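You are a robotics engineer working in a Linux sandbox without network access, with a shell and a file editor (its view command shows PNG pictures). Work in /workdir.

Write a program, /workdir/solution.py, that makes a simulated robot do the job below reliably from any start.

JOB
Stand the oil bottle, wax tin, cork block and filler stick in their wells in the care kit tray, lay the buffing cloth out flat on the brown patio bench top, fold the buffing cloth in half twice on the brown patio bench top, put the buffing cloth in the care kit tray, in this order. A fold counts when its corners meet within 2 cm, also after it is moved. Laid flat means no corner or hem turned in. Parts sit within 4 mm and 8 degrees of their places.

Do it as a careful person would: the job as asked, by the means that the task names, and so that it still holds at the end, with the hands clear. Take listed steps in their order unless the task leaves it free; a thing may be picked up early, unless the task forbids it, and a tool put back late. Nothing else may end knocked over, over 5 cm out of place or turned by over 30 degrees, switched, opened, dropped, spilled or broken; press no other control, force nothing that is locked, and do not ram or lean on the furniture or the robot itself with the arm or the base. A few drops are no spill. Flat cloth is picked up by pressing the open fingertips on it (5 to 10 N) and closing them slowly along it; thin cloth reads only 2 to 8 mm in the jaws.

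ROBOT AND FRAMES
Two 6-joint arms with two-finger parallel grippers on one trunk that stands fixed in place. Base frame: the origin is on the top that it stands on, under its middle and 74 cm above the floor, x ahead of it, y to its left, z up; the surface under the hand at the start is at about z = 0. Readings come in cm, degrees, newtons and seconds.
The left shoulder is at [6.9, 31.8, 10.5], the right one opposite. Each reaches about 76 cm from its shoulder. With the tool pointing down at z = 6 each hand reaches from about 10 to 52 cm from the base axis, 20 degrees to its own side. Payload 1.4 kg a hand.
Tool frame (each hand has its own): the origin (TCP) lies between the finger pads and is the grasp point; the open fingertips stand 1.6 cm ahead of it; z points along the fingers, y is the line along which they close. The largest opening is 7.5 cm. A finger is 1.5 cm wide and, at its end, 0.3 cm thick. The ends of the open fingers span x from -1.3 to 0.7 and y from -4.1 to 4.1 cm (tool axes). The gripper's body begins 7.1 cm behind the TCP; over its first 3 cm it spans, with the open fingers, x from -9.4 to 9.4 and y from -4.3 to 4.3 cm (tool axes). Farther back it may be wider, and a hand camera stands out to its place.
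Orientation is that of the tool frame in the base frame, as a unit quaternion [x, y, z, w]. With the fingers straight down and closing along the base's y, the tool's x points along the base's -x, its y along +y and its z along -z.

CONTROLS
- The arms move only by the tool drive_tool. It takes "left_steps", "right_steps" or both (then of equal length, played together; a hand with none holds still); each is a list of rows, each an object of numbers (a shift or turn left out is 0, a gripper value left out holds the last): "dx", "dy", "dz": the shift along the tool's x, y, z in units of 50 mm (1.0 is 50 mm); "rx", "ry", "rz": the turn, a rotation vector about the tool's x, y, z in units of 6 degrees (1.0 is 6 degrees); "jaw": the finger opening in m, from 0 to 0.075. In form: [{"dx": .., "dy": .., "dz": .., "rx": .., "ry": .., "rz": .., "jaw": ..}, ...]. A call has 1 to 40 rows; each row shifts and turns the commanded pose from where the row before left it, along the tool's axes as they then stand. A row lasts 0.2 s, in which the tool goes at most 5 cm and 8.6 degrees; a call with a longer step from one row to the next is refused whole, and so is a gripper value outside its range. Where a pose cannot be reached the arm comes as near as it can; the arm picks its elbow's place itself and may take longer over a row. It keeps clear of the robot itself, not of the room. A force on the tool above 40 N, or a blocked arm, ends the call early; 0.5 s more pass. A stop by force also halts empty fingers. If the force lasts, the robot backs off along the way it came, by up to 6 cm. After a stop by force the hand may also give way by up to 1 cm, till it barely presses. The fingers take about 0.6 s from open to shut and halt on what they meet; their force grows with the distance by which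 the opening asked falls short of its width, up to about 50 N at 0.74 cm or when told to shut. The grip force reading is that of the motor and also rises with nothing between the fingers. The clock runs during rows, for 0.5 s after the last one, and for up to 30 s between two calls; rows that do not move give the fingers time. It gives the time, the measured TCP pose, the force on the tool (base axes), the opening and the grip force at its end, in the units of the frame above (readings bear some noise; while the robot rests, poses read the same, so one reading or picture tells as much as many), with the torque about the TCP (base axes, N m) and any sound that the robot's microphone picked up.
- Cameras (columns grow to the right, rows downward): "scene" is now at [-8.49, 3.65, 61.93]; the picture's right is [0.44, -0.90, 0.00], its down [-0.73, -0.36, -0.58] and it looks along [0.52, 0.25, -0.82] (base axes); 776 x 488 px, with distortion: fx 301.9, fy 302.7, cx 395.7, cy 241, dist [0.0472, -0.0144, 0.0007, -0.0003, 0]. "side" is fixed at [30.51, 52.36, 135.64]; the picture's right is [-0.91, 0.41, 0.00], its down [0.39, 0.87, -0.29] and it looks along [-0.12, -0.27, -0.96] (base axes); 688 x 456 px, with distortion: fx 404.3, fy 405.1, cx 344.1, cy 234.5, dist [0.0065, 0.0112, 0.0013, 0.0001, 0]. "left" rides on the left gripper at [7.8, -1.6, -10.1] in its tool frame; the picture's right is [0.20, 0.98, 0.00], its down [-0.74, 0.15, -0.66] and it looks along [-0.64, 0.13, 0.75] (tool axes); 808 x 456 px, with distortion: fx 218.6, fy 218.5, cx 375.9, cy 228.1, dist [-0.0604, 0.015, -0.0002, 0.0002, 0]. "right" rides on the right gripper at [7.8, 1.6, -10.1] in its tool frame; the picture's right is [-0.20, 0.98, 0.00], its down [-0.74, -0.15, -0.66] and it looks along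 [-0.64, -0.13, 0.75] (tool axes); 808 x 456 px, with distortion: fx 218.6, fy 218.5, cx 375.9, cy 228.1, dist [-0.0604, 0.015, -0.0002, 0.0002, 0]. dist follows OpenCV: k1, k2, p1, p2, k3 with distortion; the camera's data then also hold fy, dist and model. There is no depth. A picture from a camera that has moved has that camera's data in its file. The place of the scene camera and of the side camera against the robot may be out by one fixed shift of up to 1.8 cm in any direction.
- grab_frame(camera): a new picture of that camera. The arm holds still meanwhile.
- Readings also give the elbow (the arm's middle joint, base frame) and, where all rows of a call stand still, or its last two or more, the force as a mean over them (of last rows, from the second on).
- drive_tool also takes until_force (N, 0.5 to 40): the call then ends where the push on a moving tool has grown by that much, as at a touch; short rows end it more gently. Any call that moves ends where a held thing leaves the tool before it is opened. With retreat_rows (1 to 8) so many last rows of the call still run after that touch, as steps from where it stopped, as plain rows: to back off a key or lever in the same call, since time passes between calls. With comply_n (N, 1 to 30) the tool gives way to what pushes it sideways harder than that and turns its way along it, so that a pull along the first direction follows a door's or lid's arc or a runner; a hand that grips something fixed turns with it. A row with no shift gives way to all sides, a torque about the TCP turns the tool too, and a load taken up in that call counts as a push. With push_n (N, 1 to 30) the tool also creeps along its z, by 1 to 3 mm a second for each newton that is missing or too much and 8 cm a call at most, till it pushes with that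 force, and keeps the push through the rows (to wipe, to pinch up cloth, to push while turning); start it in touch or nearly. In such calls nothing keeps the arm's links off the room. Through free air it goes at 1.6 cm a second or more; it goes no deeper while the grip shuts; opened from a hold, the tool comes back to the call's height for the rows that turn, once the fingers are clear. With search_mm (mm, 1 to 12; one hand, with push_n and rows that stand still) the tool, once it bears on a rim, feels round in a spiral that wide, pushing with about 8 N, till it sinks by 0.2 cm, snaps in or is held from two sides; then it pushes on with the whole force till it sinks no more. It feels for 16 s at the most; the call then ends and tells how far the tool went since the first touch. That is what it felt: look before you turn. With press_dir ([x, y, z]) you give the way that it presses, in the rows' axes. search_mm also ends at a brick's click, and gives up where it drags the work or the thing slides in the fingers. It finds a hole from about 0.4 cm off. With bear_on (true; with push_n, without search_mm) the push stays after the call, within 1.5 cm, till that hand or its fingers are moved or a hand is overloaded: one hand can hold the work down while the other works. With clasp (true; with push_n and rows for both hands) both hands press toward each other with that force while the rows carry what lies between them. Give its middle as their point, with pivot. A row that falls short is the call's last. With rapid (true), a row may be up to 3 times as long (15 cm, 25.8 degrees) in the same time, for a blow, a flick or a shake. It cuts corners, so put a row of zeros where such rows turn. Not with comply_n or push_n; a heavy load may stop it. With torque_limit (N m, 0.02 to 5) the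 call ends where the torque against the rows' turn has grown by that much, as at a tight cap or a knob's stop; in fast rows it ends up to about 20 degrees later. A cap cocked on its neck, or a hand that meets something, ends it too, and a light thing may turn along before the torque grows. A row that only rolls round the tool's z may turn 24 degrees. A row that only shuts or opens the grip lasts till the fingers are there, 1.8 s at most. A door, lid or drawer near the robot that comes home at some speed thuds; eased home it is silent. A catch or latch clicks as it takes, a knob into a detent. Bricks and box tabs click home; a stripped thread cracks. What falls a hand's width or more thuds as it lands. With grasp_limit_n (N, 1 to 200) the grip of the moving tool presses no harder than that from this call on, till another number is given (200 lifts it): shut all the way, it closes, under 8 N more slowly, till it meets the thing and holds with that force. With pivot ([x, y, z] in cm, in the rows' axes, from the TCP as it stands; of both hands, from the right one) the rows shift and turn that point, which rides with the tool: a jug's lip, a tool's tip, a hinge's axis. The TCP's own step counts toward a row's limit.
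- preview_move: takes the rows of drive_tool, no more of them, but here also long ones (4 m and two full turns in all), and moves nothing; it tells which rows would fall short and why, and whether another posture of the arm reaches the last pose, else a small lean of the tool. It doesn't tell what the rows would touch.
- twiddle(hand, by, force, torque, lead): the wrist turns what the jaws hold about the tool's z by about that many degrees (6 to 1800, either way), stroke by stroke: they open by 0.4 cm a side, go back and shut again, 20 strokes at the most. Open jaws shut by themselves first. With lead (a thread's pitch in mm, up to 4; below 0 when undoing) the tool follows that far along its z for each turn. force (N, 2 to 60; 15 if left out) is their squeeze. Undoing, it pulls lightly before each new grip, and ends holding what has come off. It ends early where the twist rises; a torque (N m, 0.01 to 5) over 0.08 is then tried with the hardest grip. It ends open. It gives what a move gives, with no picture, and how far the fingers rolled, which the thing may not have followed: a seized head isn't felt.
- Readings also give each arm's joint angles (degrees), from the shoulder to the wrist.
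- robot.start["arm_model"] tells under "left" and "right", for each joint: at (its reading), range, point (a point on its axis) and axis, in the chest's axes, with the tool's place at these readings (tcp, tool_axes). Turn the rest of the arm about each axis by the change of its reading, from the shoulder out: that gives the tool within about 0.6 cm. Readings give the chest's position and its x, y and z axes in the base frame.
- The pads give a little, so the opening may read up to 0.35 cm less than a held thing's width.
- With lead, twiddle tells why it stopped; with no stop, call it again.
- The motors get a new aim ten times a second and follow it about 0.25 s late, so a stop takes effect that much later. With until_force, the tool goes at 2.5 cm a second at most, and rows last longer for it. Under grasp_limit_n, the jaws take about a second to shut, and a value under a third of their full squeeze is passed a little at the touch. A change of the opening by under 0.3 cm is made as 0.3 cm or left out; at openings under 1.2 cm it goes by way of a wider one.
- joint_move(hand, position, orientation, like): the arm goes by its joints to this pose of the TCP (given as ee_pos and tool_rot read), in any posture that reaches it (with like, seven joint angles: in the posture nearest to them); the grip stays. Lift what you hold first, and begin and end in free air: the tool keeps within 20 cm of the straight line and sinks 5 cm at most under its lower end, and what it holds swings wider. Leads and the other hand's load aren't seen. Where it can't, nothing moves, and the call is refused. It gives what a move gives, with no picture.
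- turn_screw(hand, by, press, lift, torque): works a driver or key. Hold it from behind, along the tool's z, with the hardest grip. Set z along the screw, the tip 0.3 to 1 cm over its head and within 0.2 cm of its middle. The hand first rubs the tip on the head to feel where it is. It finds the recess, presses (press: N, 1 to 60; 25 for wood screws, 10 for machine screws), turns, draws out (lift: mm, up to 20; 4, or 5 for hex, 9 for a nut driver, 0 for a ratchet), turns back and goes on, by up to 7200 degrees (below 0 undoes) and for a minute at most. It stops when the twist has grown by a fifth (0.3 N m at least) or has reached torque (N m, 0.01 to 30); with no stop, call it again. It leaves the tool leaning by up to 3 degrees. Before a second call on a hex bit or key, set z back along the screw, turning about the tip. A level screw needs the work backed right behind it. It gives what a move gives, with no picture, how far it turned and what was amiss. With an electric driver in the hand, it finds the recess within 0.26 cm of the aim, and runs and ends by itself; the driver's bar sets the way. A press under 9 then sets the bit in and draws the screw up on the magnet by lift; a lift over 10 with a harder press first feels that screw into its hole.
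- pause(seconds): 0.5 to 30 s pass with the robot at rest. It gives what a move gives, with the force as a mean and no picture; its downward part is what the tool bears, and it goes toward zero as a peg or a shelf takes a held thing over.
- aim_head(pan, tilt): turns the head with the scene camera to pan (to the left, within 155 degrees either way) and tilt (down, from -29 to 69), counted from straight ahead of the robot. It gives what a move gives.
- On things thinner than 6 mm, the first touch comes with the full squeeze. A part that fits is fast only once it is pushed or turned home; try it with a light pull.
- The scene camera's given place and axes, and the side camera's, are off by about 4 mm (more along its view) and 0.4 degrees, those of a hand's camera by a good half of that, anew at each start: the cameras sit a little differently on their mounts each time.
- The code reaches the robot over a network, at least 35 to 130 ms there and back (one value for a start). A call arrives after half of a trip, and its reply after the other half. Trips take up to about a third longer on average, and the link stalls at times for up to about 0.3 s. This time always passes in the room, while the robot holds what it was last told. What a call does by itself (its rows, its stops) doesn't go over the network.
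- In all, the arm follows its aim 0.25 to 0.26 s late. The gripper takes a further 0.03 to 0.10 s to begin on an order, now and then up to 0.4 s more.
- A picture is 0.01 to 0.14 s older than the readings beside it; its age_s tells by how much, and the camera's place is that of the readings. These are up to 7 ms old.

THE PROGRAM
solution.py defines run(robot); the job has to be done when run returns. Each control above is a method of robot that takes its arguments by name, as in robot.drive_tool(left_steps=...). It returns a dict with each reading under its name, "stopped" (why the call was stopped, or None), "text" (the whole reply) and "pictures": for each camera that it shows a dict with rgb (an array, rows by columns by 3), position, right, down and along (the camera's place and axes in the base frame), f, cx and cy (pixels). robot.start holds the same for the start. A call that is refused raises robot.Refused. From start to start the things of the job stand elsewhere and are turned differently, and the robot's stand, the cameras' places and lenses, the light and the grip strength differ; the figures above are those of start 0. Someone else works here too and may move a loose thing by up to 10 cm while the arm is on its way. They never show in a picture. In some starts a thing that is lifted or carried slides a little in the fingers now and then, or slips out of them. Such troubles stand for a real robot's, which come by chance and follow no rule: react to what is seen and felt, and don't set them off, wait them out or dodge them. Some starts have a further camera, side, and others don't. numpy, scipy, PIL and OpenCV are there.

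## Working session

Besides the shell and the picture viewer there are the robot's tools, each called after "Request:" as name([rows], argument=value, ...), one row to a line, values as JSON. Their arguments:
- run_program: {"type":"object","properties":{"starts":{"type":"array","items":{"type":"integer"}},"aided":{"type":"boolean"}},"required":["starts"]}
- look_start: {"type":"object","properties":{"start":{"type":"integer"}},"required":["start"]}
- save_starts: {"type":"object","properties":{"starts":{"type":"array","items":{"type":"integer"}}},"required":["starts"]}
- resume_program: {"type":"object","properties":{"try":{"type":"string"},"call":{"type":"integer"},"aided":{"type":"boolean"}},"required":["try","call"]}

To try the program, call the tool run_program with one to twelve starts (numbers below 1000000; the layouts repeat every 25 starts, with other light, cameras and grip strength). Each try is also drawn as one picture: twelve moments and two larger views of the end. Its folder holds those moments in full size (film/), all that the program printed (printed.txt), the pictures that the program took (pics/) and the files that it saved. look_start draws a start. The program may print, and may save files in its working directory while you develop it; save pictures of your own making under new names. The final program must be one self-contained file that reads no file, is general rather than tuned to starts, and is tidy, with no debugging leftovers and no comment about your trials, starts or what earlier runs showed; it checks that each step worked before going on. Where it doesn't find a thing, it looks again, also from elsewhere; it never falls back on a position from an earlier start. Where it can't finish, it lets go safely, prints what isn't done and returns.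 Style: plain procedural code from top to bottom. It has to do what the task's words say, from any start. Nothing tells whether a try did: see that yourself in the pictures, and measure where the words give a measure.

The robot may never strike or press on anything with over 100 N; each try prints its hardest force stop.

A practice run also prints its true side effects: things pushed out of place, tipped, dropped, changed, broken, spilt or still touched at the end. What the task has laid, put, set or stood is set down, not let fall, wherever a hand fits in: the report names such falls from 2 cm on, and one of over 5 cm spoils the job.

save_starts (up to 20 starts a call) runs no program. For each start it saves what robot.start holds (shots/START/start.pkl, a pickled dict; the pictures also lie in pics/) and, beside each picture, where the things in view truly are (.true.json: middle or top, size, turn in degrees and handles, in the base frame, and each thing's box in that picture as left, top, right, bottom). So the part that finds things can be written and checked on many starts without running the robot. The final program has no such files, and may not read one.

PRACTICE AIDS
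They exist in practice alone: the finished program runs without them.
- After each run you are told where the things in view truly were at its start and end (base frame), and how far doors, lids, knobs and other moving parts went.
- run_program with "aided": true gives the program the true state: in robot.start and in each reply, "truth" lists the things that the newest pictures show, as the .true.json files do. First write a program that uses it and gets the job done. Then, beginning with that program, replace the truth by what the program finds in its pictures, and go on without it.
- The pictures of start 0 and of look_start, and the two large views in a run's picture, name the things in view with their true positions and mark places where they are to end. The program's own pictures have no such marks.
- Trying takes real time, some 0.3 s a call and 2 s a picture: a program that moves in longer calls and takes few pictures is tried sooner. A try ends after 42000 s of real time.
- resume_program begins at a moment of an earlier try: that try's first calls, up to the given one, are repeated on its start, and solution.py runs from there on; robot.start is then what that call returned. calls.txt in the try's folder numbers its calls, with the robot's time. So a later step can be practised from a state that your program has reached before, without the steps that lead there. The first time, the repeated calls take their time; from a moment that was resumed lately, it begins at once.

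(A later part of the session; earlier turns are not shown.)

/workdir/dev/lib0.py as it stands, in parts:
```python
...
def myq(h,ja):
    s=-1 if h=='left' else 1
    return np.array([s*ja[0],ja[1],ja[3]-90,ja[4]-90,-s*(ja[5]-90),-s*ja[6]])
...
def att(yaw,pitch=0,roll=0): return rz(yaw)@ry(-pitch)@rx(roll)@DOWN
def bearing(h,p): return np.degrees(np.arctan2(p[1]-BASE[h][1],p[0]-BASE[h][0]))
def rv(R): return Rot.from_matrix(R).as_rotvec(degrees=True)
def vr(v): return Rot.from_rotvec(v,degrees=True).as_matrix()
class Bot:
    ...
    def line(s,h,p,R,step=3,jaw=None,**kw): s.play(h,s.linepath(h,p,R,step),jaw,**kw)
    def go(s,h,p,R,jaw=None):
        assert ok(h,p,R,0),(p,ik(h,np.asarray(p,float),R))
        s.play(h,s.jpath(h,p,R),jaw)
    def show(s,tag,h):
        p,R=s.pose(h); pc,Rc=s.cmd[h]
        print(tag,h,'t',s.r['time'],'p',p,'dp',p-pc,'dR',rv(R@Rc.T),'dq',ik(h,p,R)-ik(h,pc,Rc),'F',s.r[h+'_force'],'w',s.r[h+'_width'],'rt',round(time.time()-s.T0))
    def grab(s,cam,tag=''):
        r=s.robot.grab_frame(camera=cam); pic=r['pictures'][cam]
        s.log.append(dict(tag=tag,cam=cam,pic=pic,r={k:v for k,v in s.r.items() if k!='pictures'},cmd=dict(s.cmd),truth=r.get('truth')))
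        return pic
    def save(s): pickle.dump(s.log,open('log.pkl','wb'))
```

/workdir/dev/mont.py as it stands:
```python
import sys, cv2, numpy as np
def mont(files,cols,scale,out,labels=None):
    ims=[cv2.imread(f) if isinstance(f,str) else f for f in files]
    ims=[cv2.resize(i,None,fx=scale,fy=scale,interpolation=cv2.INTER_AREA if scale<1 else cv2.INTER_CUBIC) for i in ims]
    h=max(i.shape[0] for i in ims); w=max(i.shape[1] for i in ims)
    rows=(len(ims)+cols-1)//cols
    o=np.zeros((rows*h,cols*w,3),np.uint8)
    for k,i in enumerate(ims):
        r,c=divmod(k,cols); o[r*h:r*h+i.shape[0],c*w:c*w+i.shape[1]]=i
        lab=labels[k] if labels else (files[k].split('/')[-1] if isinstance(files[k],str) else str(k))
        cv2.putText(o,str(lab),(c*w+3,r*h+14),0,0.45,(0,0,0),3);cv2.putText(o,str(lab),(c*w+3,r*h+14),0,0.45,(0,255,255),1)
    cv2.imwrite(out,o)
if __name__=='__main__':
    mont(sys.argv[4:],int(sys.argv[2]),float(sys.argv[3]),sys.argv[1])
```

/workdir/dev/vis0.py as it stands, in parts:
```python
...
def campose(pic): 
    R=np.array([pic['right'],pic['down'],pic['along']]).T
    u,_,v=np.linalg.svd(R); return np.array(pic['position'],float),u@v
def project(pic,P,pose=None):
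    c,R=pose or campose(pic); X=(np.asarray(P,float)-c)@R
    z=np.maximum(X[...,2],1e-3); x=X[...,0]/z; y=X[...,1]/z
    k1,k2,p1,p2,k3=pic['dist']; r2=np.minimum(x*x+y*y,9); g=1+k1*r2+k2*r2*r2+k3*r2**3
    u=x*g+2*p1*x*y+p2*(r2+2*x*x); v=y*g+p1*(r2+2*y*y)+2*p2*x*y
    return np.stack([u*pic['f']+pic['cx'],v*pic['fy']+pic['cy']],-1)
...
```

View /workdir/dev/m1.png

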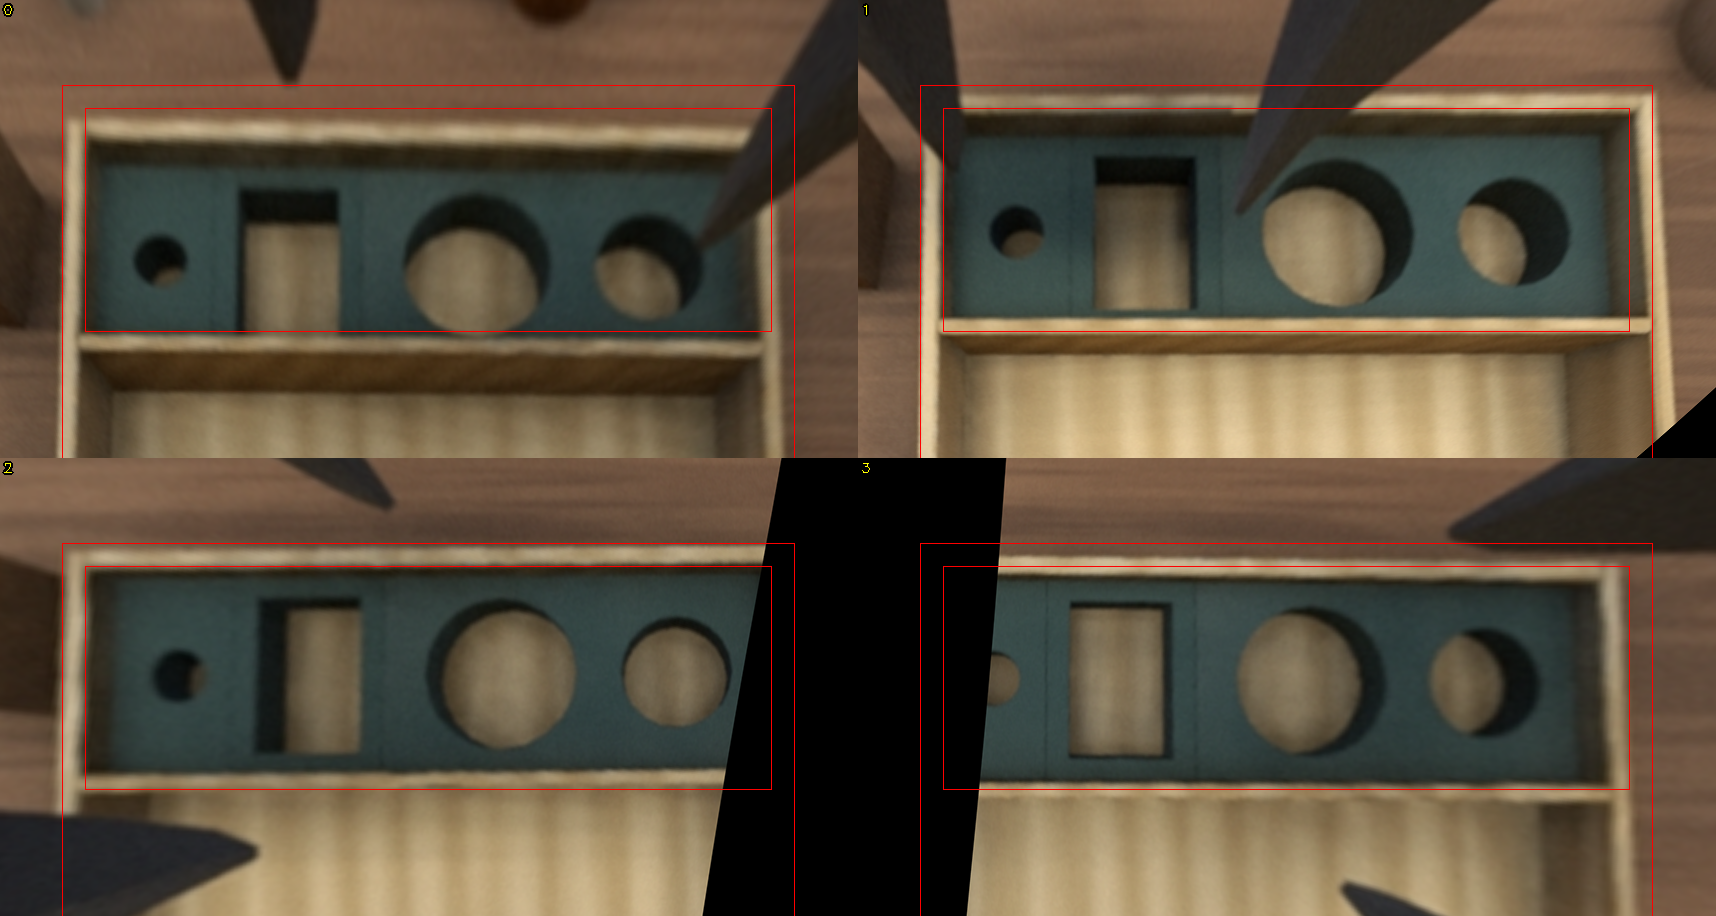

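```bash
cd /workdir; cat > dev/tray0.py <<'E'
from vis0 import *
# tray frame: origin tray centre on the table
G0=dict(d0=7.9,d1=8.5,zg=2.2,xw=12.1,yb=-8.5,rb=2.1,yt=-2.0,rt=2.85,yc=4.6,cx=2.95,cy=1.95,ys=9.6,rs=1.05,t=0.8,ox=16.5,oy=12.8)
def model(g):
    P=[];N=[];T=[];K=[]
    def seg(a,b,n,z,kind,step=0.5,cnt=None):
        a=np.array(a,float);b=np.array(b,float)
        for t in (np.arange(cnt)+.5)/cnt: P.append([*(a+(b-a)*t),z]);N.append([*n,0]);K.append(kind)
    ox,oy,t=g['ox'],g['oy'],g['t']; ix,iy=ox-t,oy-t
    for s in (1,-1):
        seg((-ox+.3,s*oy),(ox-.3,s*oy),(0,s),3.6,0,cnt=50); seg((s*ox,-oy+.3),(s*ox,oy-.3),(s,0),3.6,0,cnt=40)
        seg((-ix+.3,s*iy),(g['d0']-.3,s*iy),(0,-s),3.6,1,cnt=36); seg((g['d1']+.3,s*iy),(ix-.3,s*iy),(0,-s),3.6,2,cnt=14)
    seg((ix,-iy+.3),(ix,iy-.3),(-1,0),3.6,2,cnt=40); seg((-ix,-iy+.3),(-ix,iy-.3),(1,0),3.6,1,cnt=40)
    seg((g['d0'],-iy+.3),(g['d0'],iy-.3),(-1,0),3.6,1,cnt=40); seg((g['d1'],-iy+.3),(g['d1'],iy-.3),(1,0),3.6,2,cnt=40)
    for z,kind in ((g['zg'],3),(0.6,4)):
        for y,r,cnt in ((g['yb'],g['rb'],28),(g['yt'],g['rt'],36),(g['ys'],g['rs'],16)):
            for a in np.arange(cnt)*2*np.pi/cnt:
                P.append([g['xw']+r*np.cos(a),y+r*np.sin(a),z]);N.append([-np.cos(a),-np.sin(a),0]);K.append(kind)
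        for s in (1,-1):
            seg((g['xw']-g['cx']+.3,g['yc']+s*g['cy']),(g['xw']+g['cx']-.3,g['yc']+s*g['cy']),(0,-s),z,kind,cnt=12)
            seg((g['xw']+s*g['cx'],g['yc']-g['cy']+.3),(g['xw']+s*g['cx'],g['yc']+g['cy']-.3),(-s,0),z,kind,cnt=8)
    return np.array(P),np.array(N,float),np.array(K)
def inwell(g,Q,m=0):
    x,y=Q[...,0]-g['xw'],Q[...,1]
    return (np.hypot(x,y-g['yb'])<g['rb']-m)|(np.hypot(x,y-g['yt'])<g['rt']-m)|(np.hypot(x,y-g['ys'])<g['rs']-m)|((abs(x)<g['cx']-m)&(abs(y-g['yc'])<g['cy']-m))
def polarity(g,P,N,K,c):
    # +1: brighter on the side that N points to
    at=lambda z:c+(P-c)*((z-c[2])/(P[:,2]-c[2]))[:,None]
    s=np.zeros(len(P)); dist=np.linalg.norm(P-c,axis=1)
    slope=((c-P)*N).sum(1)/(c[2]-P[:,2]); px=dist/218
    s[K==0]=-1; s[K==2]=-1
    s[(K==1)&(slope*3>3*px)]=-1
    top=at(3.6); seen=(top[:,0]>g['d1']+.2)&(top[:,0]<g['ox']-g['t']-.2)&(abs(top[:,1])<g['oy']-g['t']-.2)
    dep=g['zg']-.6
    s[(K==3)&seen&(slope*dep>3*px)]=-1
    s[(K==3)&seen&(slope<0)&inwell(g,at(.6),0.15)]=1
    s[(K==4)&seen&(slope*dep>3*px)&inwell(g,at(g['zg']),0.15)]=1
    return s
def handmask(pic):
    v=cv2.GaussianBlur(pic['rgb'],(0,0),1.5).astype(float)
    m=(v.max(2)<85)&(v[...,1]<v[...,0]+2)&(v[...,2]>0.75*v[...,0]); m[:170]=0
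    m=cv2.morphologyEx(m.astype(np.uint8),cv2.MORPH_OPEN,np.ones((5,5)))
    n,lab=cv2.connectedComponents(m); m=lab==lab[440,360]
    return cv2.dilate(m.astype(np.uint8),np.ones((11,11)))>0
def measure(pic,g,pose,org,rng,gray,mask):
    P,N,K=model(g); s=polarity(g,P,N,K,pose[0]-org); W=P+org
    uv=project(pic,W,pose); T=np.cross(N,[0,0,1]); t=project(pic,W+.02*T,pose)-uv; n=np.c_[-t[:,1],t[:,0]]; n/=np.linalg.norm(n,axis=1)[:,None]+1e-12
    n*=np.sign(((project(pic,W+.02*N,pose)-uv)*n).sum(1))[:,None]
    H,Wd=gray.shape
    ok=(s!=0)&(uv[:,0]>4)&(uv[:,0]<Wd-5)&(uv[:,1]>4)&(uv[:,1]<H-5)&(((W-pose[0])@pose[1])[:,2]>3)
    idx=np.where(ok)[0]; idx=idx[~mask[uv[idx,1].astype(int),uv[idx,0].astype(int)]]
    o=np.arange(-rng,rng+.01,.25); S=uv[idx,None]+o[None,:,None]*n[idx,None]
    pr=map_coordinates(gray,[S[...,1],S[...,0]],order=3,mode='nearest'); gr=np.gradient(pr,.25,axis=1)*s[idx,None]
    k=np.argmax(gr*np.exp(-.5*(o/rng)**2),1); kk=np.clip(k,1,len(o)-2); r=np.arange(len(k))
    a,b,c=gr[r,kk-1],gr[r,kk],gr[r,kk+1]; off=o[kk]+.25*np.clip((a-c)/(2*(a-2*b+c)-1e-9),-1,1)
    good=(k==kk)&(b>2)
    idx=idx[good]; return idx,uv[idx]+off[good,None]*n[idx],n[idx]
def mv(pose,x): return pose[0]+x[:3],vr(x[3:6])@pose[1]
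def fit(pic,g,org,pose=None,rngs=(14,10,6,4,3,3)):
    pose=pose or campose(pic); gray=cv2.GaussianBlur(pic['rgb'].astype(float).mean(2),(0,0),.7); mask=handmask(pic)
    P=model(g)[0]+org
    for rng in rngs:
        idx,uv,n=measure(pic,g,pose,org,rng,gray,mask)
        f=lambda x:np.r_[((project(pic,P[idx],mv(pose,x))-uv)*n).sum(1),x*.3]
        r=least_squares(f,np.zeros(6),loss='cauchy',f_scale=rng/6); pose=mv(pose,r.x)
    return pose,(idx,uv,n),r.fun[:-6]
E
cat > dev/t2.py <<'E'
from tray0 import *
from mont import mont
L=pickle.load(open('../runs/005_start1/log.pkl','rb'))
L=[l for l in L if l['cam']=='left' and l['tag']=='']
g=dict(G0); org=np.array([32.5,17,0])
poses=[None]*len(L)
keys=[k for k in g if k not in('ox','oy')]
for it in range(4):
    F=[fit(l['pic'],g,org,p,(14,10,6,4,3,3) if it<2 else (3,2.5)) for l,p in zip(L,poses if it>1 else [None]*len(L))]
    def f(x):
        gg=dict(g); gg.update({k:g[k]+v for k,v in zip(keys,x)}); P=model(gg)[0]+org; out=[]
        for i,(l,(pose,(idx,uv,n),_)) in enumerate(zip(L,F)):
            out.append(((project(l['pic'],P[idx],mv(pose,x[len(keys)+6*i:][:6]))-uv)*n).sum(1))
        return np.concatenate(out)
    r=least_squares(f,np.zeros(len(keys)+6*len(L)),loss='cauchy',f_scale=.5,max_nfev=12)
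    g.update({k:g[k]+v for k,v in zip(keys,r.x)}); poses=[mv(F[i][0],r.x[len(keys)+6*i:][:6]) for i in range(len(L))]
    print({k:round(float(v),3) for k,v in g.items()},np.median(abs(r.fun)))
ims=[]
for l,p,Fi in zip(L,poses,F):
    c,R=campose(l['pic']); h=l['cam']; tp=np.array(l['r'][h+'_ee_pos']); tt=p[0]+p[1]@R.T@(tp-c)
    print('dcam',p[0]-c,'dtcp',tt-tp,'dR',rv(p[1]@R.T),len(Fi[2]),round(np.median(abs(Fi[2])),2),'q',myq(h,l['r'][h+'_joint angles']))
    im=cv2.resize(l['pic']['rgb'][:300,100:700,::-1],None,fx=1.5,fy=1.5)
    for u in project(l['pic'],model(g)[0][Fi[1][0]]+org,p): cv2.circle(im,(int((u[0]-100+.5)*1.5),int((u[1]+.5)*1.5)),1,(0,0,255),-1)
    ims.append(im)
mont([ims[i] for i in (0,2,5,7)],2,1,'m1.png')
pickle.dump((g,poses),open('t2.pkl','wb'))
E
cd dev; time python3 t2.py
```

```text
{'d0': 8.019, 'd1': 8.545, 'zg': 2.272, 'xw': 12.307, 'yb': -8.841, 'rb': 2.079, 'yt': -2.187, 'rt': 2.822, 'yc': 4.754, 'cx': 2.927, 'cy': 2.192, 'ys': 9.872, 'rs': 0.983, 't': 0.632, 'ox': 16.5, 'oy': 12.8} 0.18175912102430491
{'d0': 8.019, 'd1': 8.542, 'zg': 2.289, 'xw': 12.302, 'yb': -8.87, 'rb': 2.074, 'yt': -2.236, 'rt': 2.825, 'yc': 4.958, 'cx': 2.955, 'cy': 2.015, 'ys': 9.848, 'rs': 1.021, 't': 0.623, 'ox': 16.5, 'oy': 12.8} 0.14430109726030954
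{'d0': 8.02, 'd1': 8.543, 'zg': 2.29, 'xw': 12.302, 'yb': -8.869, 'rb': 2.074, 'yt': -2.236, 'rt': 2.824, 'yc': 5.009, 'cx': 2.954, 'cy': 1.962, 'ys': 9.847, 'rs': 1.021, 't': 0.623, 'ox': 16.5, 'oy': 12.8} 0.1418094866594487
{'d0': 8.02, 'd1': 8.543, 'zg': 2.29, 'xw': 12.302, 'yb': -8.869, 'rb': 2.074, 'yt': -2.236, 'rt': 2.824, 'yc': 5.009, 'cx': 2.953, 'cy': 1.962, 'ys': 9.846, 'rs': 1.021, 't': 0.623, 'ox': 16.5, 'oy': 12.8} 0.1424840624245824
dcam [-0.25  0.05 -0.29] dtcp [0.15 0.02 0.16] dR [-0.33 -2.68  0.14] 372 0.16 q [-14.1  14.6 -10.5 -13.1  -0.9   0.3]
dcam [-0.31 -0.04 -0.28] dtcp [ 0.1  -0.09  0.2 ] dR [-0.56 -2.76  0.2 ] 377 0.15 q [-21.9  15.9 -10.  -16.5  -0.4   0. ]
dcam [-0.29 -0.26 -0.61] dtcp [ 0.21 -0.34 -0.08] dR [-0.74 -3.16  0.24] 371 0.13 q [-27.5  43.2 -40.3  -9.5  -0.4   0.1]
dcam [-0.39  0.21 -0.59] dtcp [ 0.09  0.16 -0.23] dR [-0.16 -2.68 -0.13] 362 0.15 q [ -9.2  38.5 -27.1  -9.5  -0.1   0.5]
dcam [-0.22  0.05 -0.18] dtcp [0.09 0.04 0.32] dR [-0.36 -2.62  0.18] 316 0.11 q [-17.5  28.6 -26.1 -21.1  -0.4   0.3]
dcam [-0.72  0.05 -0.35] dtcp [-0.15 -0.05 -0.1 ] dR [-0.28 -2.91 -0.54] 408 0.14 q [-15.9  28.3 -22.7  -5.8  -0.3  52.3]
dcam [ 0. -0.  0.] dtcp [ 0. -0.  0.] dR [ 0. -0.  0.] 0 nan q [-26.   27.9 -22.1  -5.3  -0.3 -52.4]
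dcam [ 0.   -0.1  -0.11] dtcp [ 0.   -0.11 -0.12] dR [-0.07 -0.01  0.01] 1 0.0 q [-13.2  29.4 -22.9  -6.5  -0.2  81.5]
dcam [-0.47  0.48 -1.1 ] dtcp [-0.56  0.37 -1.01] dR [-0.09  5.68  6.47] 1 0.0 q [-24.8  29.4 -22.5  -7.1  -0.2 -81.4]
dcam [-0.24 -0.22 -0.18] dtcp [ 0.03 -0.37  0.32] dR [-0.94 -2.48 -0.2 ] 383 0.15 q [-34.3  12.4 -15.9 -14.9  -0.7  -2.2]
dcam [-0.33 -0.15 -0.5 ] dtcp [ 0.15 -0.28 -0.08] dR [-0.59 -2.86 -0.22] 344 0.17 q [-22.9   8.3   5.4 -13.6  -0.1  -0.3]
dcam [-0.56  0.03 -0.49] dtcp [-0.06 -0.14 -0.13] dR [-0.58 -2.8  -0.51] 314 0.18 q [-22.5  13.5   0.7 -13.4  -0.1  24. ]
dcam [-0.21  0.17 -0.01] dtcp [0.09 0.3  0.44] dR [ 0.63 -2.64  0.34] 377 0.13 q [  1.7  14.2 -13.7 -20.9 -11.4 -27.1]
dcam [0.68 0.63 0.95] dtcp [0.59 0.81 0.86] dR [0.8  0.65 0.52] 0 nan q [-34.9  39.4 -52.7  -7.   14.6  36.8]
numpy/_core/fromnumeric.py:3860: RuntimeWarning: Mean of empty slice.
  return _methods._mean(a, axis=axis, dtype=dtype,
numpy/_core/_methods.py:144: RuntimeWarning: invalid value encountered in scalar divide
  ret = ret.dtype.type(ret / rcount)

real	0m13.051s
user	0m16.090s
sys	0m0.139s
```

View /workdir/dev/m1.png

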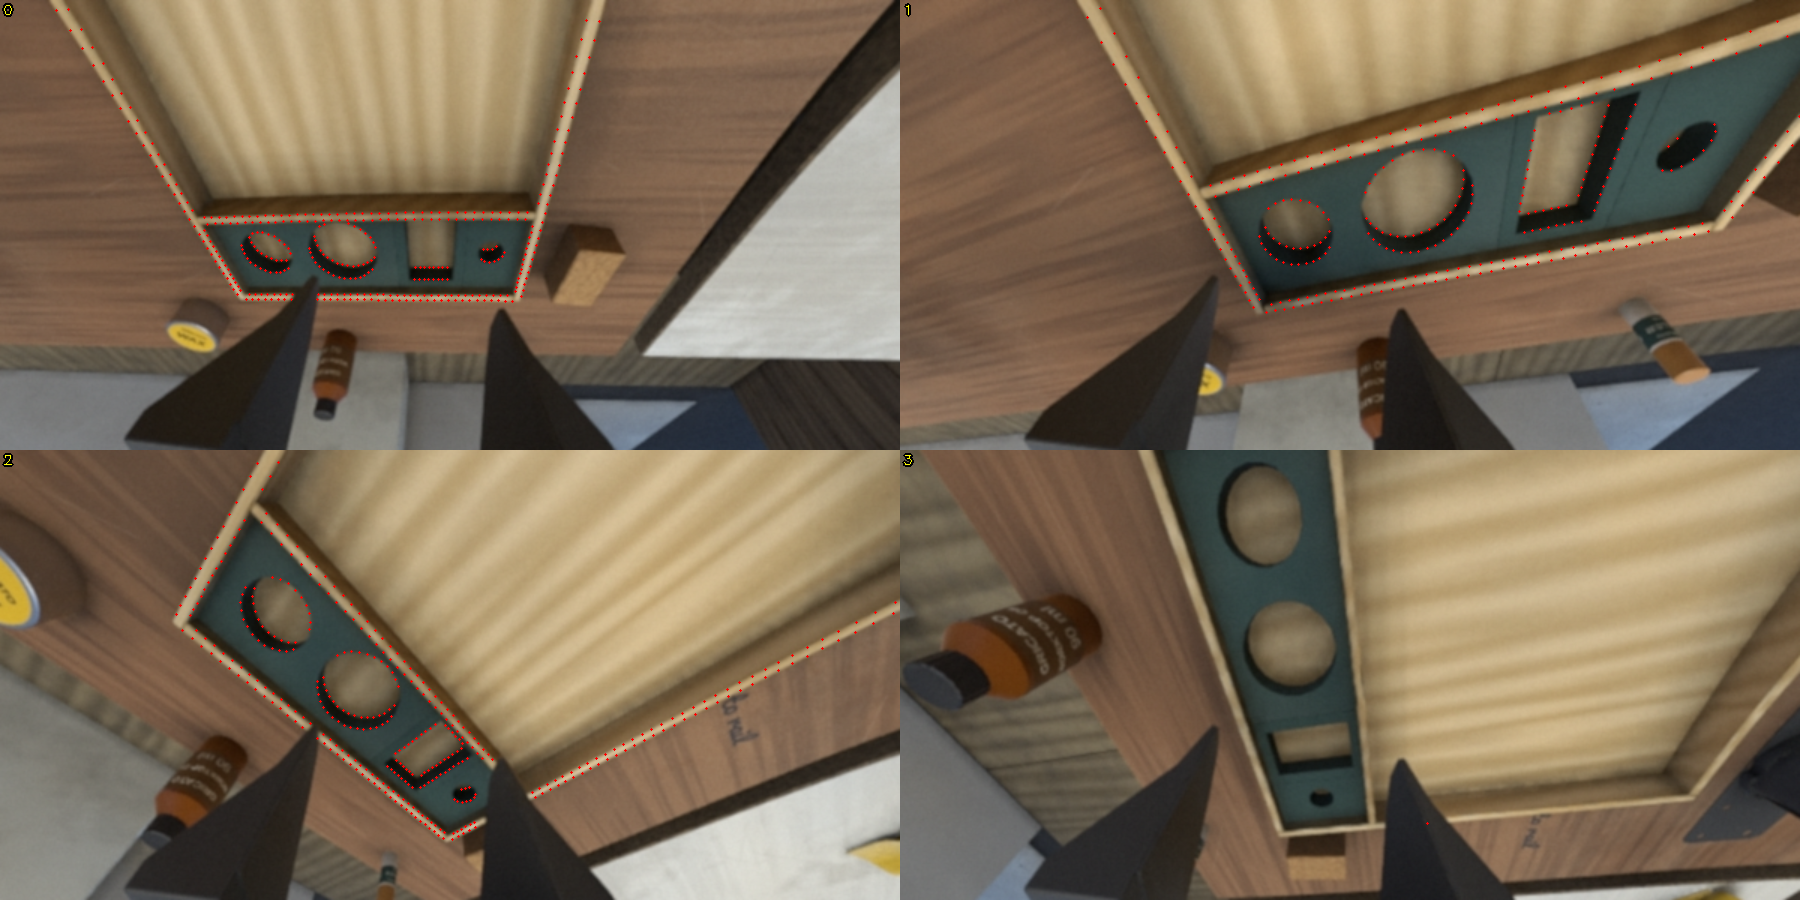

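```bash
cd /workdir/dev; python3 - <<'E'
import re
s=open('tray0.py').read()
s=s.replace("n,lab=cv2.connectedComponents(m); m=lab==lab[440,360]","m[320:,260:500]=1; n,lab=cv2.connectedComponents(m); m=lab==lab[440,360]")
s=s.replace("G0=dict(d0=7.9,d1=8.5,zg=2.2,xw=12.1,yb=-8.5,rb=2.1,yt=-2.0,rt=2.85,yc=4.6,cx=2.95,cy=1.95,ys=9.6,rs=1.05,t=0.8,ox=16.5,oy=12.8)","G0=dict(d0=8.02,d1=8.54,zg=2.29,xw=12.3,yb=-8.87,rb=2.08,yt=-2.24,rt=2.83,yc=5.0,cx=2.95,cy=1.95,ys=9.85,rs=1.03,t=0.62,ox=16.5,oy=12.8)")
open('tray0.py','w').write(s)
E
cat >> t2.py <<'E'
def mount(l):
    h=l['cam'];p=np.array(l['r'][h+'_ee_pos']);R=Rot.from_quat(l['r'][h+'_tool_rot']).as_matrix();c,Rc=campose(l['pic'])
    return R.T@(c-p),R.T@Rc
M=[mount(l) for l in L]; mc=np.mean([m[0] for m in M],0); mR=Rot.from_matrix([m[1] for m in M]).mean().as_matrix(); print(mc,np.std([m[0] for m in M],0),mR)
Q=[];DQ=[]
for l,p in zip(L,poses):
    c,Rc=campose(l['pic']); R=Rc@mR.T; q=ik('left',c-R@mc,R); Rt=p[1]@mR.T; qt=ik('left',p[0]-Rt@mc,Rt)
    print(q,qt-q,q-ik('left',*l['cmd']['left'])); Q.append(q)
def res(x):
    out=[]
    for q,p in zip(Q,poses):
        t,R=fk('left',q+x[:6]); out.append(np.r_[t+R@(mc+x[6:9])-p[0],0.3*rv(R@vr(x[9:12])@mR@p[1].T)])
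    return np.array(out)
r=least_squares(lambda x:np.r_[res(x).ravel(),x*.02],np.zeros(12)); print(r.x); print(res(r.x)/[1,1,1,.3,.3,.3])
E
python3 t2.py
```

```text
{'d0': 8.01, 'd1': 8.532, 'zg': 2.301, 'xw': 12.281, 'yb': -8.854, 'rb': 2.073, 'yt': -2.225, 'rt': 2.824, 'yc': 5.016, 'cx': 2.95, 'cy': 1.958, 'ys': 9.843, 'rs': 1.02, 't': 0.626, 'ox': 16.5, 'oy': 12.8} 0.14508676191979675
{'d0': 8.01, 'd1': 8.532, 'zg': 2.302, 'xw': 12.28, 'yb': -8.854, 'rb': 2.073, 'yt': -2.225, 'rt': 2.824, 'yc': 5.016, 'cx': 2.95, 'cy': 1.958, 'ys': 9.843, 'rs': 1.02, 't': 0.626, 'ox': 16.5, 'oy': 12.8} 0.14518271218057843
{'d0': 8.01, 'd1': 8.532, 'zg': 2.302, 'xw': 12.28, 'yb': -8.854, 'rb': 2.073, 'yt': -2.225, 'rt': 2.824, 'yc': 5.016, 'cx': 2.95, 'cy': 1.958, 'ys': 9.843, 'rs': 1.02, 't': 0.626, 'ox': 16.5, 'oy': 12.8} 0.14575787699489112
{'d0': 8.01, 'd1': 8.532, 'zg': 2.302, 'xw': 12.28, 'yb': -8.854, 'rb': 2.073, 'yt': -2.225, 'rt': 2.824, 'yc': 5.016, 'cx': 2.95, 'cy': 1.958, 'ys': 9.843, 'rs': 1.02, 't': 0.626, 'ox': 16.5, 'oy': 12.8} 0.1457558880865113
dcam [-0.27  0.04 -0.29] dtcp [0.14 0.02 0.16] dR [-0.31 -2.69  0.15] 368 0.17 q [-14.1  14.6 -10.5 -13.1  -0.9   0.3]
dcam [-0.32 -0.05 -0.28] dtcp [ 0.09 -0.09  0.2 ] dR [-0.55 -2.76  0.21] 374 0.14 q [-21.9  15.9 -10.  -16.5  -0.4   0. ]
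dcam [-0.3  -0.23 -0.59] dtcp [ 0.2  -0.32 -0.07] dR [-0.8  -3.13  0.22] 371 0.13 q [-27.5  43.2 -40.3  -9.5  -0.4   0.1]
dcam [-0.4   0.22 -0.6 ] dtcp [ 0.08  0.17 -0.23] dR [-0.2  -2.7  -0.14] 356 0.15 q [ -9.2  38.5 -27.1  -9.5  -0.1   0.5]
dcam [-0.23  0.07 -0.18] dtcp [0.09 0.06 0.32] dR [-0.4  -2.61  0.17] 315 0.1 q [-17.5  28.6 -26.1 -21.1  -0.4   0.3]
dcam [-0.74  0.08 -0.34] dtcp [-0.17 -0.04 -0.09] dR [-0.33 -2.93 -0.55] 409 0.13 q [-15.9  28.3 -22.7  -5.8  -0.3  52.3]
dcam [-0.39 -0.3  -0.28] dtcp [ 0.14 -0.43 -0.01] dR [-0.88 -2.83  0.29] 414 0.12 q [-26.   27.9 -22.1  -5.3  -0.3 -52.4]
dcam [-1.02 -0.01  0.04] dtcp [-0.43 -0.07  0.08] dR [-0.25 -2.87 -0.64] 369 0.18 q [-13.2  29.4 -22.9  -6.5  -0.2  81.5]
dcam [-0.61 -0.31  0.04] dtcp [-0.02 -0.47  0.14] dR [-0.88 -2.98  0.5 ] 332 0.17 q [-24.8  29.4 -22.5  -7.1  -0.2 -81.4]
dcam [-0.26 -0.22 -0.18] dtcp [ 0.02 -0.36  0.31] dR [-0.95 -2.49 -0.2 ] 385 0.14 q [-34.3  12.4 -15.9 -14.9  -0.7  -2.2]
dcam [-0.34 -0.15 -0.5 ] dtcp [ 0.15 -0.28 -0.09] dR [-0.59 -2.86 -0.22] 344 0.18 q [-22.9   8.3   5.4 -13.6  -0.1  -0.3]
dcam [-0.58  0.04 -0.49] dtcp [-0.07 -0.13 -0.13] dR [-0.6  -2.81 -0.51] 314 0.18 q [-22.5  13.5   0.7 -13.4  -0.1  24. ]
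dcam [-0.22  0.17  0.02] dtcp [0.07 0.3  0.47] dR [ 0.67 -2.62  0.36] 376 0.12 q [  1.7  14.2 -13.7 -20.9 -11.4 -27.1]
dcam [-0.58 -0.21 -0.12] dtcp [-0.34 -0.41  0.26] dR [-1.14 -2.21 -0.46] 365 0.13 q [-34.9  39.4 -52.7  -7.   14.6  36.8]
[  7.76  -1.68 -10.05] [0.05 0.12 0.03] [[ 0.2  -0.74 -0.64]
 [ 0.98  0.15  0.13]
 [ 0.   -0.66  0.75]]
[-14.15  14.61 -10.52 -13.11  -0.86   0.26] [-0.08 -2.3   2.5  -2.88  0.39  0.17] [-0.11  0.82 -0.71  0.86 -0.86  0.26]
[-21.94  16.02 -10.11 -16.54  -0.41  -0.01] [-0.33 -2.42  2.68 -3.03  0.63  0.42] [ 0.17 -0.75 -1.07  1.18 -0.41 -0.01]
[-27.53  43.39 -40.57  -9.    -0.4    0.01] [-0.51 -3.48  5.97 -5.63  0.84  0.62] [ 0.23 -1.12  1.59 -1.66 -0.4   0.01]
[ -9.13  38.53 -27.22  -9.45  -0.15   0.52] [ 0.13 -2.99  4.91 -4.61  0.23 -0.27] [-0.16  2.09 -1.61  1.38 -0.15  0.52]
[-17.48  28.62 -26.18 -21.12  -0.38   0.31] [-0.06 -2.73  3.75 -3.64  0.46  0.08] [ 0.11  0.99 -0.42  0.75 -0.38  0.31]
[-16.01  28.32 -22.84  -5.55  -0.34  52.79] [-0.36 -3.48  5.05 -4.47  0.5  -0.2 ] [-0.73  1.59 -0.85 -0.8  -0.34 -1.57]
[-25.93  28.19 -22.51  -5.17  -0.22 -53.01] [-0.66 -2.32  3.24 -3.85  0.48  0.94] [ 0.63  1.46 -0.52 -0.42 -0.22  1.35]
[-13.33  29.38 -22.78  -6.68  -0.29  81.98] [-0.43 -3.98  5.66 -4.52  0.43 -0.21] [-0.69 -0.94  0.02  0.84 -0.29 -1.77]
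[-24.78  29.75 -23.09  -6.94  -0.11 -81.87] [-0.82 -2.78  3.93 -4.22  0.51  1.3 ] [ 0.35 -0.57 -0.29  0.59 -0.11  1.88]
[-34.25  12.57 -16.15 -14.89  -0.66  -1.83] [-0.79 -1.94  2.04 -2.69  0.8   0.34] [ 0.34  1.39 -0.98  1.13 -0.66 -1.83]
[-22.98   8.34   5.35 -13.53  -0.1   -0.26] [-0.72 -2.1   2.14 -2.9   0.6   0.48] [-0.36  1.42 -0.76 -0.5  -0.1  -0.26]
[-22.56  13.59   0.52 -13.3   -0.14  24.4 ] [-0.59 -2.63  3.05 -3.24  0.54  0.08] [-0.57 -0.94  1.24  0.52 -0.14 -1.87]
[  1.7   14.29 -13.81 -20.93 -11.54 -27.7 ] [ 0.18 -2.29  2.29 -2.63  0.61 -0.06] [-0.69 -1.46  1.72  0.78  1.54  2.2 ]
[-34.98  39.55 -53.05  -6.77  14.88  37.45] [-0.81 -4.54  7.7  -5.56  0.45  0.2 ] [ 0.22 -0.78  0.14 -0.68 -1.72 -2.31]
[-0.73 -2.49  3.25 -3.16  0.49  0.27 -0.05  0.21  0.06 -0.12 -0.27 -0.31]
[[-0.09 -0.04 -0.24  0.13 -0.02 -0.2 ]
 [-0.04  0.08 -0.2  -0.02  0.11 -0.25]
 [ 0.11  0.08  0.54  0.03  0.52 -0.3 ]
 [ 0.09 -0.35  0.36  0.37 -0.04 -0.01]
 [ 0.   -0.21  0.05 -0.06 -0.05 -0.15]
 [ 0.09 -0.13  0.14  0.35  0.35  0.42]
 [ 0.16  0.09  0.13  0.02  0.29 -0.44]
 [ 0.27 -0.19  0.01  0.42  0.43  0.51]
 [ 0.36 -0.06  0.09  0.01  0.56 -0.65]
 [ 0.    0.27 -0.25 -0.27  0.08  0.21]
 [-0.13  0.32 -0.26  0.08  0.17  0.08]
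 [-0.03  0.14 -0.15  0.23  0.14  0.36]
 [ 0.11 -0.36 -0.32 -0.4   0.05 -0.34]
 [ 0.36  0.06  0.35 -0.02 -0.27  0.49]]
```

```bash
cd /workdir/dev; cat > t3.py <<'E'
from tray0 import *
L=pickle.load(open('../runs/005_start1/log.pkl','rb'))
L=[l for l in L if l['cam']=='left' and l['tag']=='']
g,poses=pickle.load(open('t2.pkl','rb'))
def mount(l):
    h=l['cam'];p=np.array(l['r'][h+'_ee_pos']);R=Rot.from_quat(l['r'][h+'_tool_rot']).as_matrix();c,Rc=campose(l['pic'])
    return R.T@(c-p),R.T@Rc
M=[mount(l) for l in L]; 
for m,l in zip(M,L): print(m[0],rv(m[1].T@M[0][1]),l['r']['left_force'])
mc=np.median([m[0] for m in M],0); mR=Rot.from_matrix([m[1] for m in M]).mean().as_matrix()
Q=[];S=[]
for l,p in zip(L,poses):
    c,Rc=campose(l['pic']); R=Rc@mR.T; q=ik('left',c-R@mc,R); Q.append(q); S.append(q-ik('left',*l['cmd']['left']))
def tq(q):
    s=lambda a:np.sin(np.radians(a)); 
    l1=26.4*s(q[1]); l2=25.2*s(q[1]+q[2]+76.2); l3=-s(q[1]+q[2]+q[3])*10
    t3=1.0*l3; t2=t3+1.8*l2; t1=t2+3.2*l1
    return np.array([0,t1,t2,t3,0,0])/100
def test(name,use):
    def res(x):
        x=x*use;out=[]
        for q,p,s in zip(Q,poses,S):
            t,R=fk('left',q+x[:6]+x[12:18]*tq(q)+x[21:27]*s+x[30:36]*q/30); Rb=vr(x[27:30]); t=BASE['left']+Rb@(t-BASE['left'])+x[18:21]; R=Rb@R
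            out.append(np.r_[t+R@(mc+x[6:9])-p[0],0.3*rv(R@vr(x[9:12])@mR@p[1].T)])
        return np.array(out)
    r=least_squares(lambda x:np.r_[res(x).ravel(),x*.01],np.zeros(36)); print(name,np.std(res(r.x)/[1,1,1,.3,.3,.3],0)); x=r.x; print('  off',x[:6],'mount',x[6:12],'grav',x[13:16],'base',x[18:21],x[27:30],'lag',x[21:27],'gain',x[30:])
def U(*rs):
    u=np.zeros(36)
    for a,b in rs:u[a:b]=1
    return u
test('off',U((0,12)));test('off+grav',U((0,18)));test('off+base',U((0,12),(18,21)));test('off+grav+base',U((0,21)));test('off+base+lag',U((0,12),(18,27)));test('off+grav+base+lag',U((0,27)));test('all',U((0,36)))
E
python3 t3.py
```

```text
[  7.75  -1.71 -10.05] [0. 0. 0.] [5.6, -2.0, 4.3]
[  7.72  -1.67 -10.01] [0.01 0.15 0.  ] [0.6, 0.9, 2.2]
[  7.83  -1.65 -10.1 ] [-0.42 -0.03  0.04] [-6.8, 4.2, -3.3]
[  7.74  -1.65 -10.05] [ 0.06 -0.02  0.15] [7.9, -1.4, 2.2]
[  7.75  -1.68 -10.03] [0.07 0.08 0.11] [6.4, -2.1, 3.8]
[  7.84  -1.8  -10.1 ] [-0.12 -0.37  0.4 ] [6.7, -2.3, 2.4]
[  7.73  -1.46 -10.06] [-0.02  0.31 -0.27] [5.0, -2.1, 0.4]
[  7.85  -1.8  -10.06] [-0.07 -0.19  0.56] [-5.2, 0.6, -2.1]
[  7.78  -1.44 -10.07] [ 0.    0.18 -0.19] [-4.1, 2.1, -2.3]
[  7.69  -1.75 -10.03] [ 0.05 -0.27  0.52] [4.1, -1.7, 3.6]
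[  7.76  -1.67 -10.06] [-0.08  0.05  0.15] [4.9, -2.1, 0.0]
[  7.71  -1.8  -10.08] [-0.03 -0.24  0.43] [-4.7, 1.1, -3.1]
[ 7.75 -1.58 -9.97] [ 0.19  0.42 -0.22] [-5.6, -1.3, -2.5]
[  7.78  -1.85 -10.05] [ 0.05 -0.51  0.41] [-7.6, 4.9, -6.4]
off [0.15 0.2  0.26 0.22 0.23 0.36]
  off [-0.73 -2.5   3.34 -3.25  0.49  0.27] mount [-0.05  0.21  0.03 -0.12 -0.27 -0.31] grav [0. 0. 0.] base [0. 0. 0.] [0. 0. 0.] lag [0. 0. 0. 0. 0. 0.] gain [0. 0. 0. 0. 0. 0.]
off+grav [0.17 0.21 0.15 0.22 0.32 0.35]
  off [-0.74 -4.15  9.14 -3.66  0.51  0.28] mount [-0.09  0.22 -0.01 -0.09 -0.07 -0.32] grav [  1.76 -11.97   8.57] base [0. 0. 0.] [0. 0. 0.] lag [0. 0. 0. 0. 0. 0.] gain [0. 0. 0. 0. 0. 0.]
off+base [0.09 0.08 0.05 0.12 0.17 0.35]
  off [-0.    0.31 -1.51 -1.69  0.44 -0.09] mount [-0.11  0.26  0.32 -0.06  0.12  0.04] grav [-0.  0. -0.] base [-1.42  0.   -0.06] [0. 0. 0.] lag [0. 0. 0. 0. 0. 0.] gain [0. 0. 0. 0. 0. 0.]
off+grav+base [0.09 0.08 0.04 0.11 0.16 0.35]
  off [-0.03  0.03  0.02 -1.98  0.44 -0.08] mount [-0.11  0.26  0.37 -0.05  0.11  0.03] grav [ 0.22 -2.64  5.41] base [-1.39  0.01  0.06] [0. 0. 0.] lag [0. 0. 0. 0. 0. 0.] gain [0. 0. 0. 0. 0. 0.]
off+base+lag [0.04 0.04 0.04 0.13 0.11 0.11]
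  off [-0.09  0.7  -0.7  -2.92  0.48 -0.01] mount [-0.18  0.24 -0.13 -0.1   0.08 -0.04] grav [-0. -0. -0.] base [-1.56  0.17  0.08] [0. 0. 0.] lag [0.4  0.03 0.04 0.15 0.19 0.21] gain [0. 0. 0. 0. 0. 0.]
off+grav+base+lag [0.04 0.04 0.04 0.11 0.09 0.11]
  off [-0.09  0.75  1.31 -3.16  0.48 -0.  ] mount [-0.17  0.24 -0.14 -0.09  0.08 -0.04] grav [-0.08 -3.93  3.51] base [-1.56  0.17  0.16] [0. 0. 0.] lag [0.39 0.03 0.04 0.15 0.18 0.21] gain [0. 0. 0. 0. 0. 0.]
all [0.03 0.04 0.02 0.09 0.09 0.11]
  off [-0.03  1.84 -0.39 -2.79  0.24  0.03] mount [-0.2   0.24  0.05 -0.08 -0.   -0.07] grav [-1.54 -0.34  3.88] base [-1.44  0.22  0.13] [-0.02 -0.72 -0.03] lag [0.49 0.04 0.05 0.16 0.13 0.21] gain [ 0.07  0.62 -0.03  0.06 -0.8   0.03]
```

```bash
cd /workdir
cat >> dev/lib0.py <<'E'
def cloth(b,tag='',cam='side'):
    b.grab(cam,tag)
    for t in b.log[-1]['truth'] or []:
        if t['name']=='buffing cloth':
            print('CLOTH',tag,t['own_corners'],t['lies_open'],t['top_z'],{k:v for k,v in t.items() if k not in('name','own_corners','lies_open','top_z','corners','box')}); return np.array(t['own_corners'])
def pinch(b,h,xy,R,w=4.0,push=7,z0=0.0):
    tip=np.array([xy[0],xy[1],z0]); p=tip-R@[-.3,0,1.6]
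    b.go(h,p+[0,0,5],R,jaw=w); b.line(h,p+[0,0,1.0],R,step=1.5); b.show('near',h)
    d=[float(v) for v in R.T@[0,0,-1]]
    b.r=b.robot.drive_tool(**{h+'_steps':[{}]*5},push_n=push,press_dir=d); b.show('press',h)
    b.r=b.robot.drive_tool(**{h+'_steps':[{'jaw':float(j)/100} for j in np.linspace(w,0,10)]+[{'jaw':0}]*2},push_n=push,press_dir=d); b.show('pinch',h)
    print(b.r['text'].split('chest')[0][-400:] if b.r['stopped'] else '')
    b.cmd[h]=(b.pose(h)[0],R)
E
cat > solution.py <<'E'
import sys; sys.path.insert(0,'/workdir/dev')
from lib0 import *
def run(robot):
    b=Bot(robot); h='left'
    b.go(h,(25,45,20),att(40,25))
    C=cloth(b,'start')
    c=C[0][:2]+[-1.5,0]
    R=att(bearing(h,c),0)
    b.go(h,(*c,12),R); b.grab(h)
    pinch(b,h,c,R,4); b.grab(h)
    b.line(h,(*c,8),R,step=2); b.show('lift',h); b.grab(h); cloth(b,'lift')
    b.go(h,(22,62,48),att(63,70)); b.show('high',h); b.grab(h); cloth(b,'high'); b.grab('scene')
    b.go('right',(30,-55,15),att(-45,10))
    b.go(h,(42,5,50),att(-35,70)); b.show('high',h); b.r=robot.aim_head(pan=-10,tilt=48); b.grab('scene'); cloth(b,'high')
    b.go(h,(25,-28,42),att(-72,70)); b.show('high',h); b.grab('scene'); cloth(b,'high')
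    b.line(h,(45,-8,4),att(-45,30),step=2); b.show('laid',h); b.grab('scene'); cloth(b,'laid')
    b.save()
E
```

```text
(no output)
```

Request:
run_program(starts=[21], aided=true)

```text
start 21: the program crashed; ended at 19 s after 12 calls; force stops 0; side effects: none; picture: runs/006_start21/film.png
truly, at the start (base frame, cm): worktop oil bottle middle [52.4, 38.5, 5.2], turned -26.0 degrees; wax tin middle [58.3, 8.0, 1.9], turned -71.0 degrees; cork block middle [56.2, 18.0, 1.9], turned 177.0 degrees; filler stick middle [44.3, 40.6, 3.4], turned -152.0 degrees; buffing cloth middle [3.2, 60.0, 2.0], its own corners [[16.9, 63.7, 0.3], [3.6, 64.4, 0.1], [-10.0, 63.0, -1.0], [-1.7, 50.4, 0.1]], 24% lying open; brown patio bench top top [27.0, -15.0, 0.0], turned -90.0 degrees; care kit tray top [28.6, 17.0, 0.6], turned -90.0 degrees; care kit tray middle [32.5, 17.0, 1.8], turned 90.0 degrees
truly, at the end (base frame, cm): worktop oil bottle middle [52.4, 38.5, 5.2], turned -26.0 degrees; wax tin middle [58.3, 8.0, 1.9], turned -71.0 degrees; cork block middle [56.2, 18.0, 1.9], turned 177.0 degrees; filler stick middle [44.3, 40.6, 3.4], turned -152.0 degrees; buffing cloth middle [3.3, 59.8, 1.8], its own corners [[17.1, 64.1, 0.2], [3.6, 64.4, 0.1], [-10.0, 63.0, -1.0], [-1.7, 50.4, 0.1]], 25% lying open; brown patio bench top top [27.0, -15.0, 0.0], turned -90.0 degrees; care kit tray top [28.6, 17.0, 0.6], turned -90.0 degrees
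CLOTH start [[16.9, 63.7, 0.3], [3.6, 64.4, 0.1], [-10.0, 63.0, -1.0], [-1.7, 50.4, 0.1]] 0.24 6.4 {'centre': [3.2, 60.0, 2.0]}
near left t 6.9 p [15.14 63.43  3.5 ] dp [-0.18  0.02  0.9 ] dR [0.43 0.19 0.38] dq [ 0.18 -0.94 -0.76  1.33  0.3   0.2 ] F [-0.7, 0.6, 2.2] w 3.99 rt 6
press left t 8.5 p [15.2  63.66  2.28] dp [-0.12  0.25 -0.32] dR [1.15 0.01 0.38] dq [ 0.17 -0.39  1.17 -1.88  0.31  0.2 ] F [0.6, 0.8, 3.7] w 3.99 rt 9
pinch left t 17.9 p [15.18 63.69  2.19] dp [-0.14  0.28 -0.41] dR [1.4  0.05 0.31] dq [ 0.16 -0.5   1.51 -2.34  0.43  0.15] F [1.0, 2.2, 10.0] w 0.0 rt 37

lift left t 19.2 p [15.32 63.54  5.07] dp [-0.08 -0.16 -2.93] dR [-0.42  0.55  0.22] dq [-0.1   1.01  5.3  -5.76  0.41  0.32] F [-0.7, -0.2, -2.1] w 0.0 rt 41
CLOTH lift [[17.1, 64.1, 0.2], [3.6, 64.4, 0.1], [-10.0, 63.0, -1.0], [-1.7, 50.4, 0.1]] 0.25 6.5 {'centre': [3.3, 59.8, 1.8]}
Traceback (most recent call last):
  File "solution.py", line 12, in run
    b.go(h,(22,62,48),att(63,70)); b.show('high',h); b.grab(h); cloth(b,'high'); b.grab('scene')
    ~~~~^^^^^^^^^^^^^^^^^^^^^^^^^
  File "/workdir/dev/lib0.py", line 70, in go
    assert ok(h,p,R,0),(p,ik(h,np.asarray(p,float),R))
           ~~^^^^^^^^^
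AssertionError: ((22, 62, 48), array([ 63.72,   9.65, -66.72, -12.92,  -0.68,  -0.25]))
```

```bash
cd /workdir; cat runs/006_start21/calls.txt | tr '\n' ';'; python3 dev/mont.py dev/m1.png 3 0.8 $(ls runs/006_start21/pics/*_left.png | tail -3)
```

```text
1 2.3 s drive_tool;2 2.4 s grab_frame;3 4.6 s drive_tool;4 4.7 s grab_frame;5 5.7 s drive_tool;6 6.9 s drive_tool;7 8.5 s drive_tool;8 17.9 s drive_tool;9 18.0 s grab_frame;10 19.2 s drive_tool;11 19.3 s grab_frame;12 19.4 s grab_frame;
```

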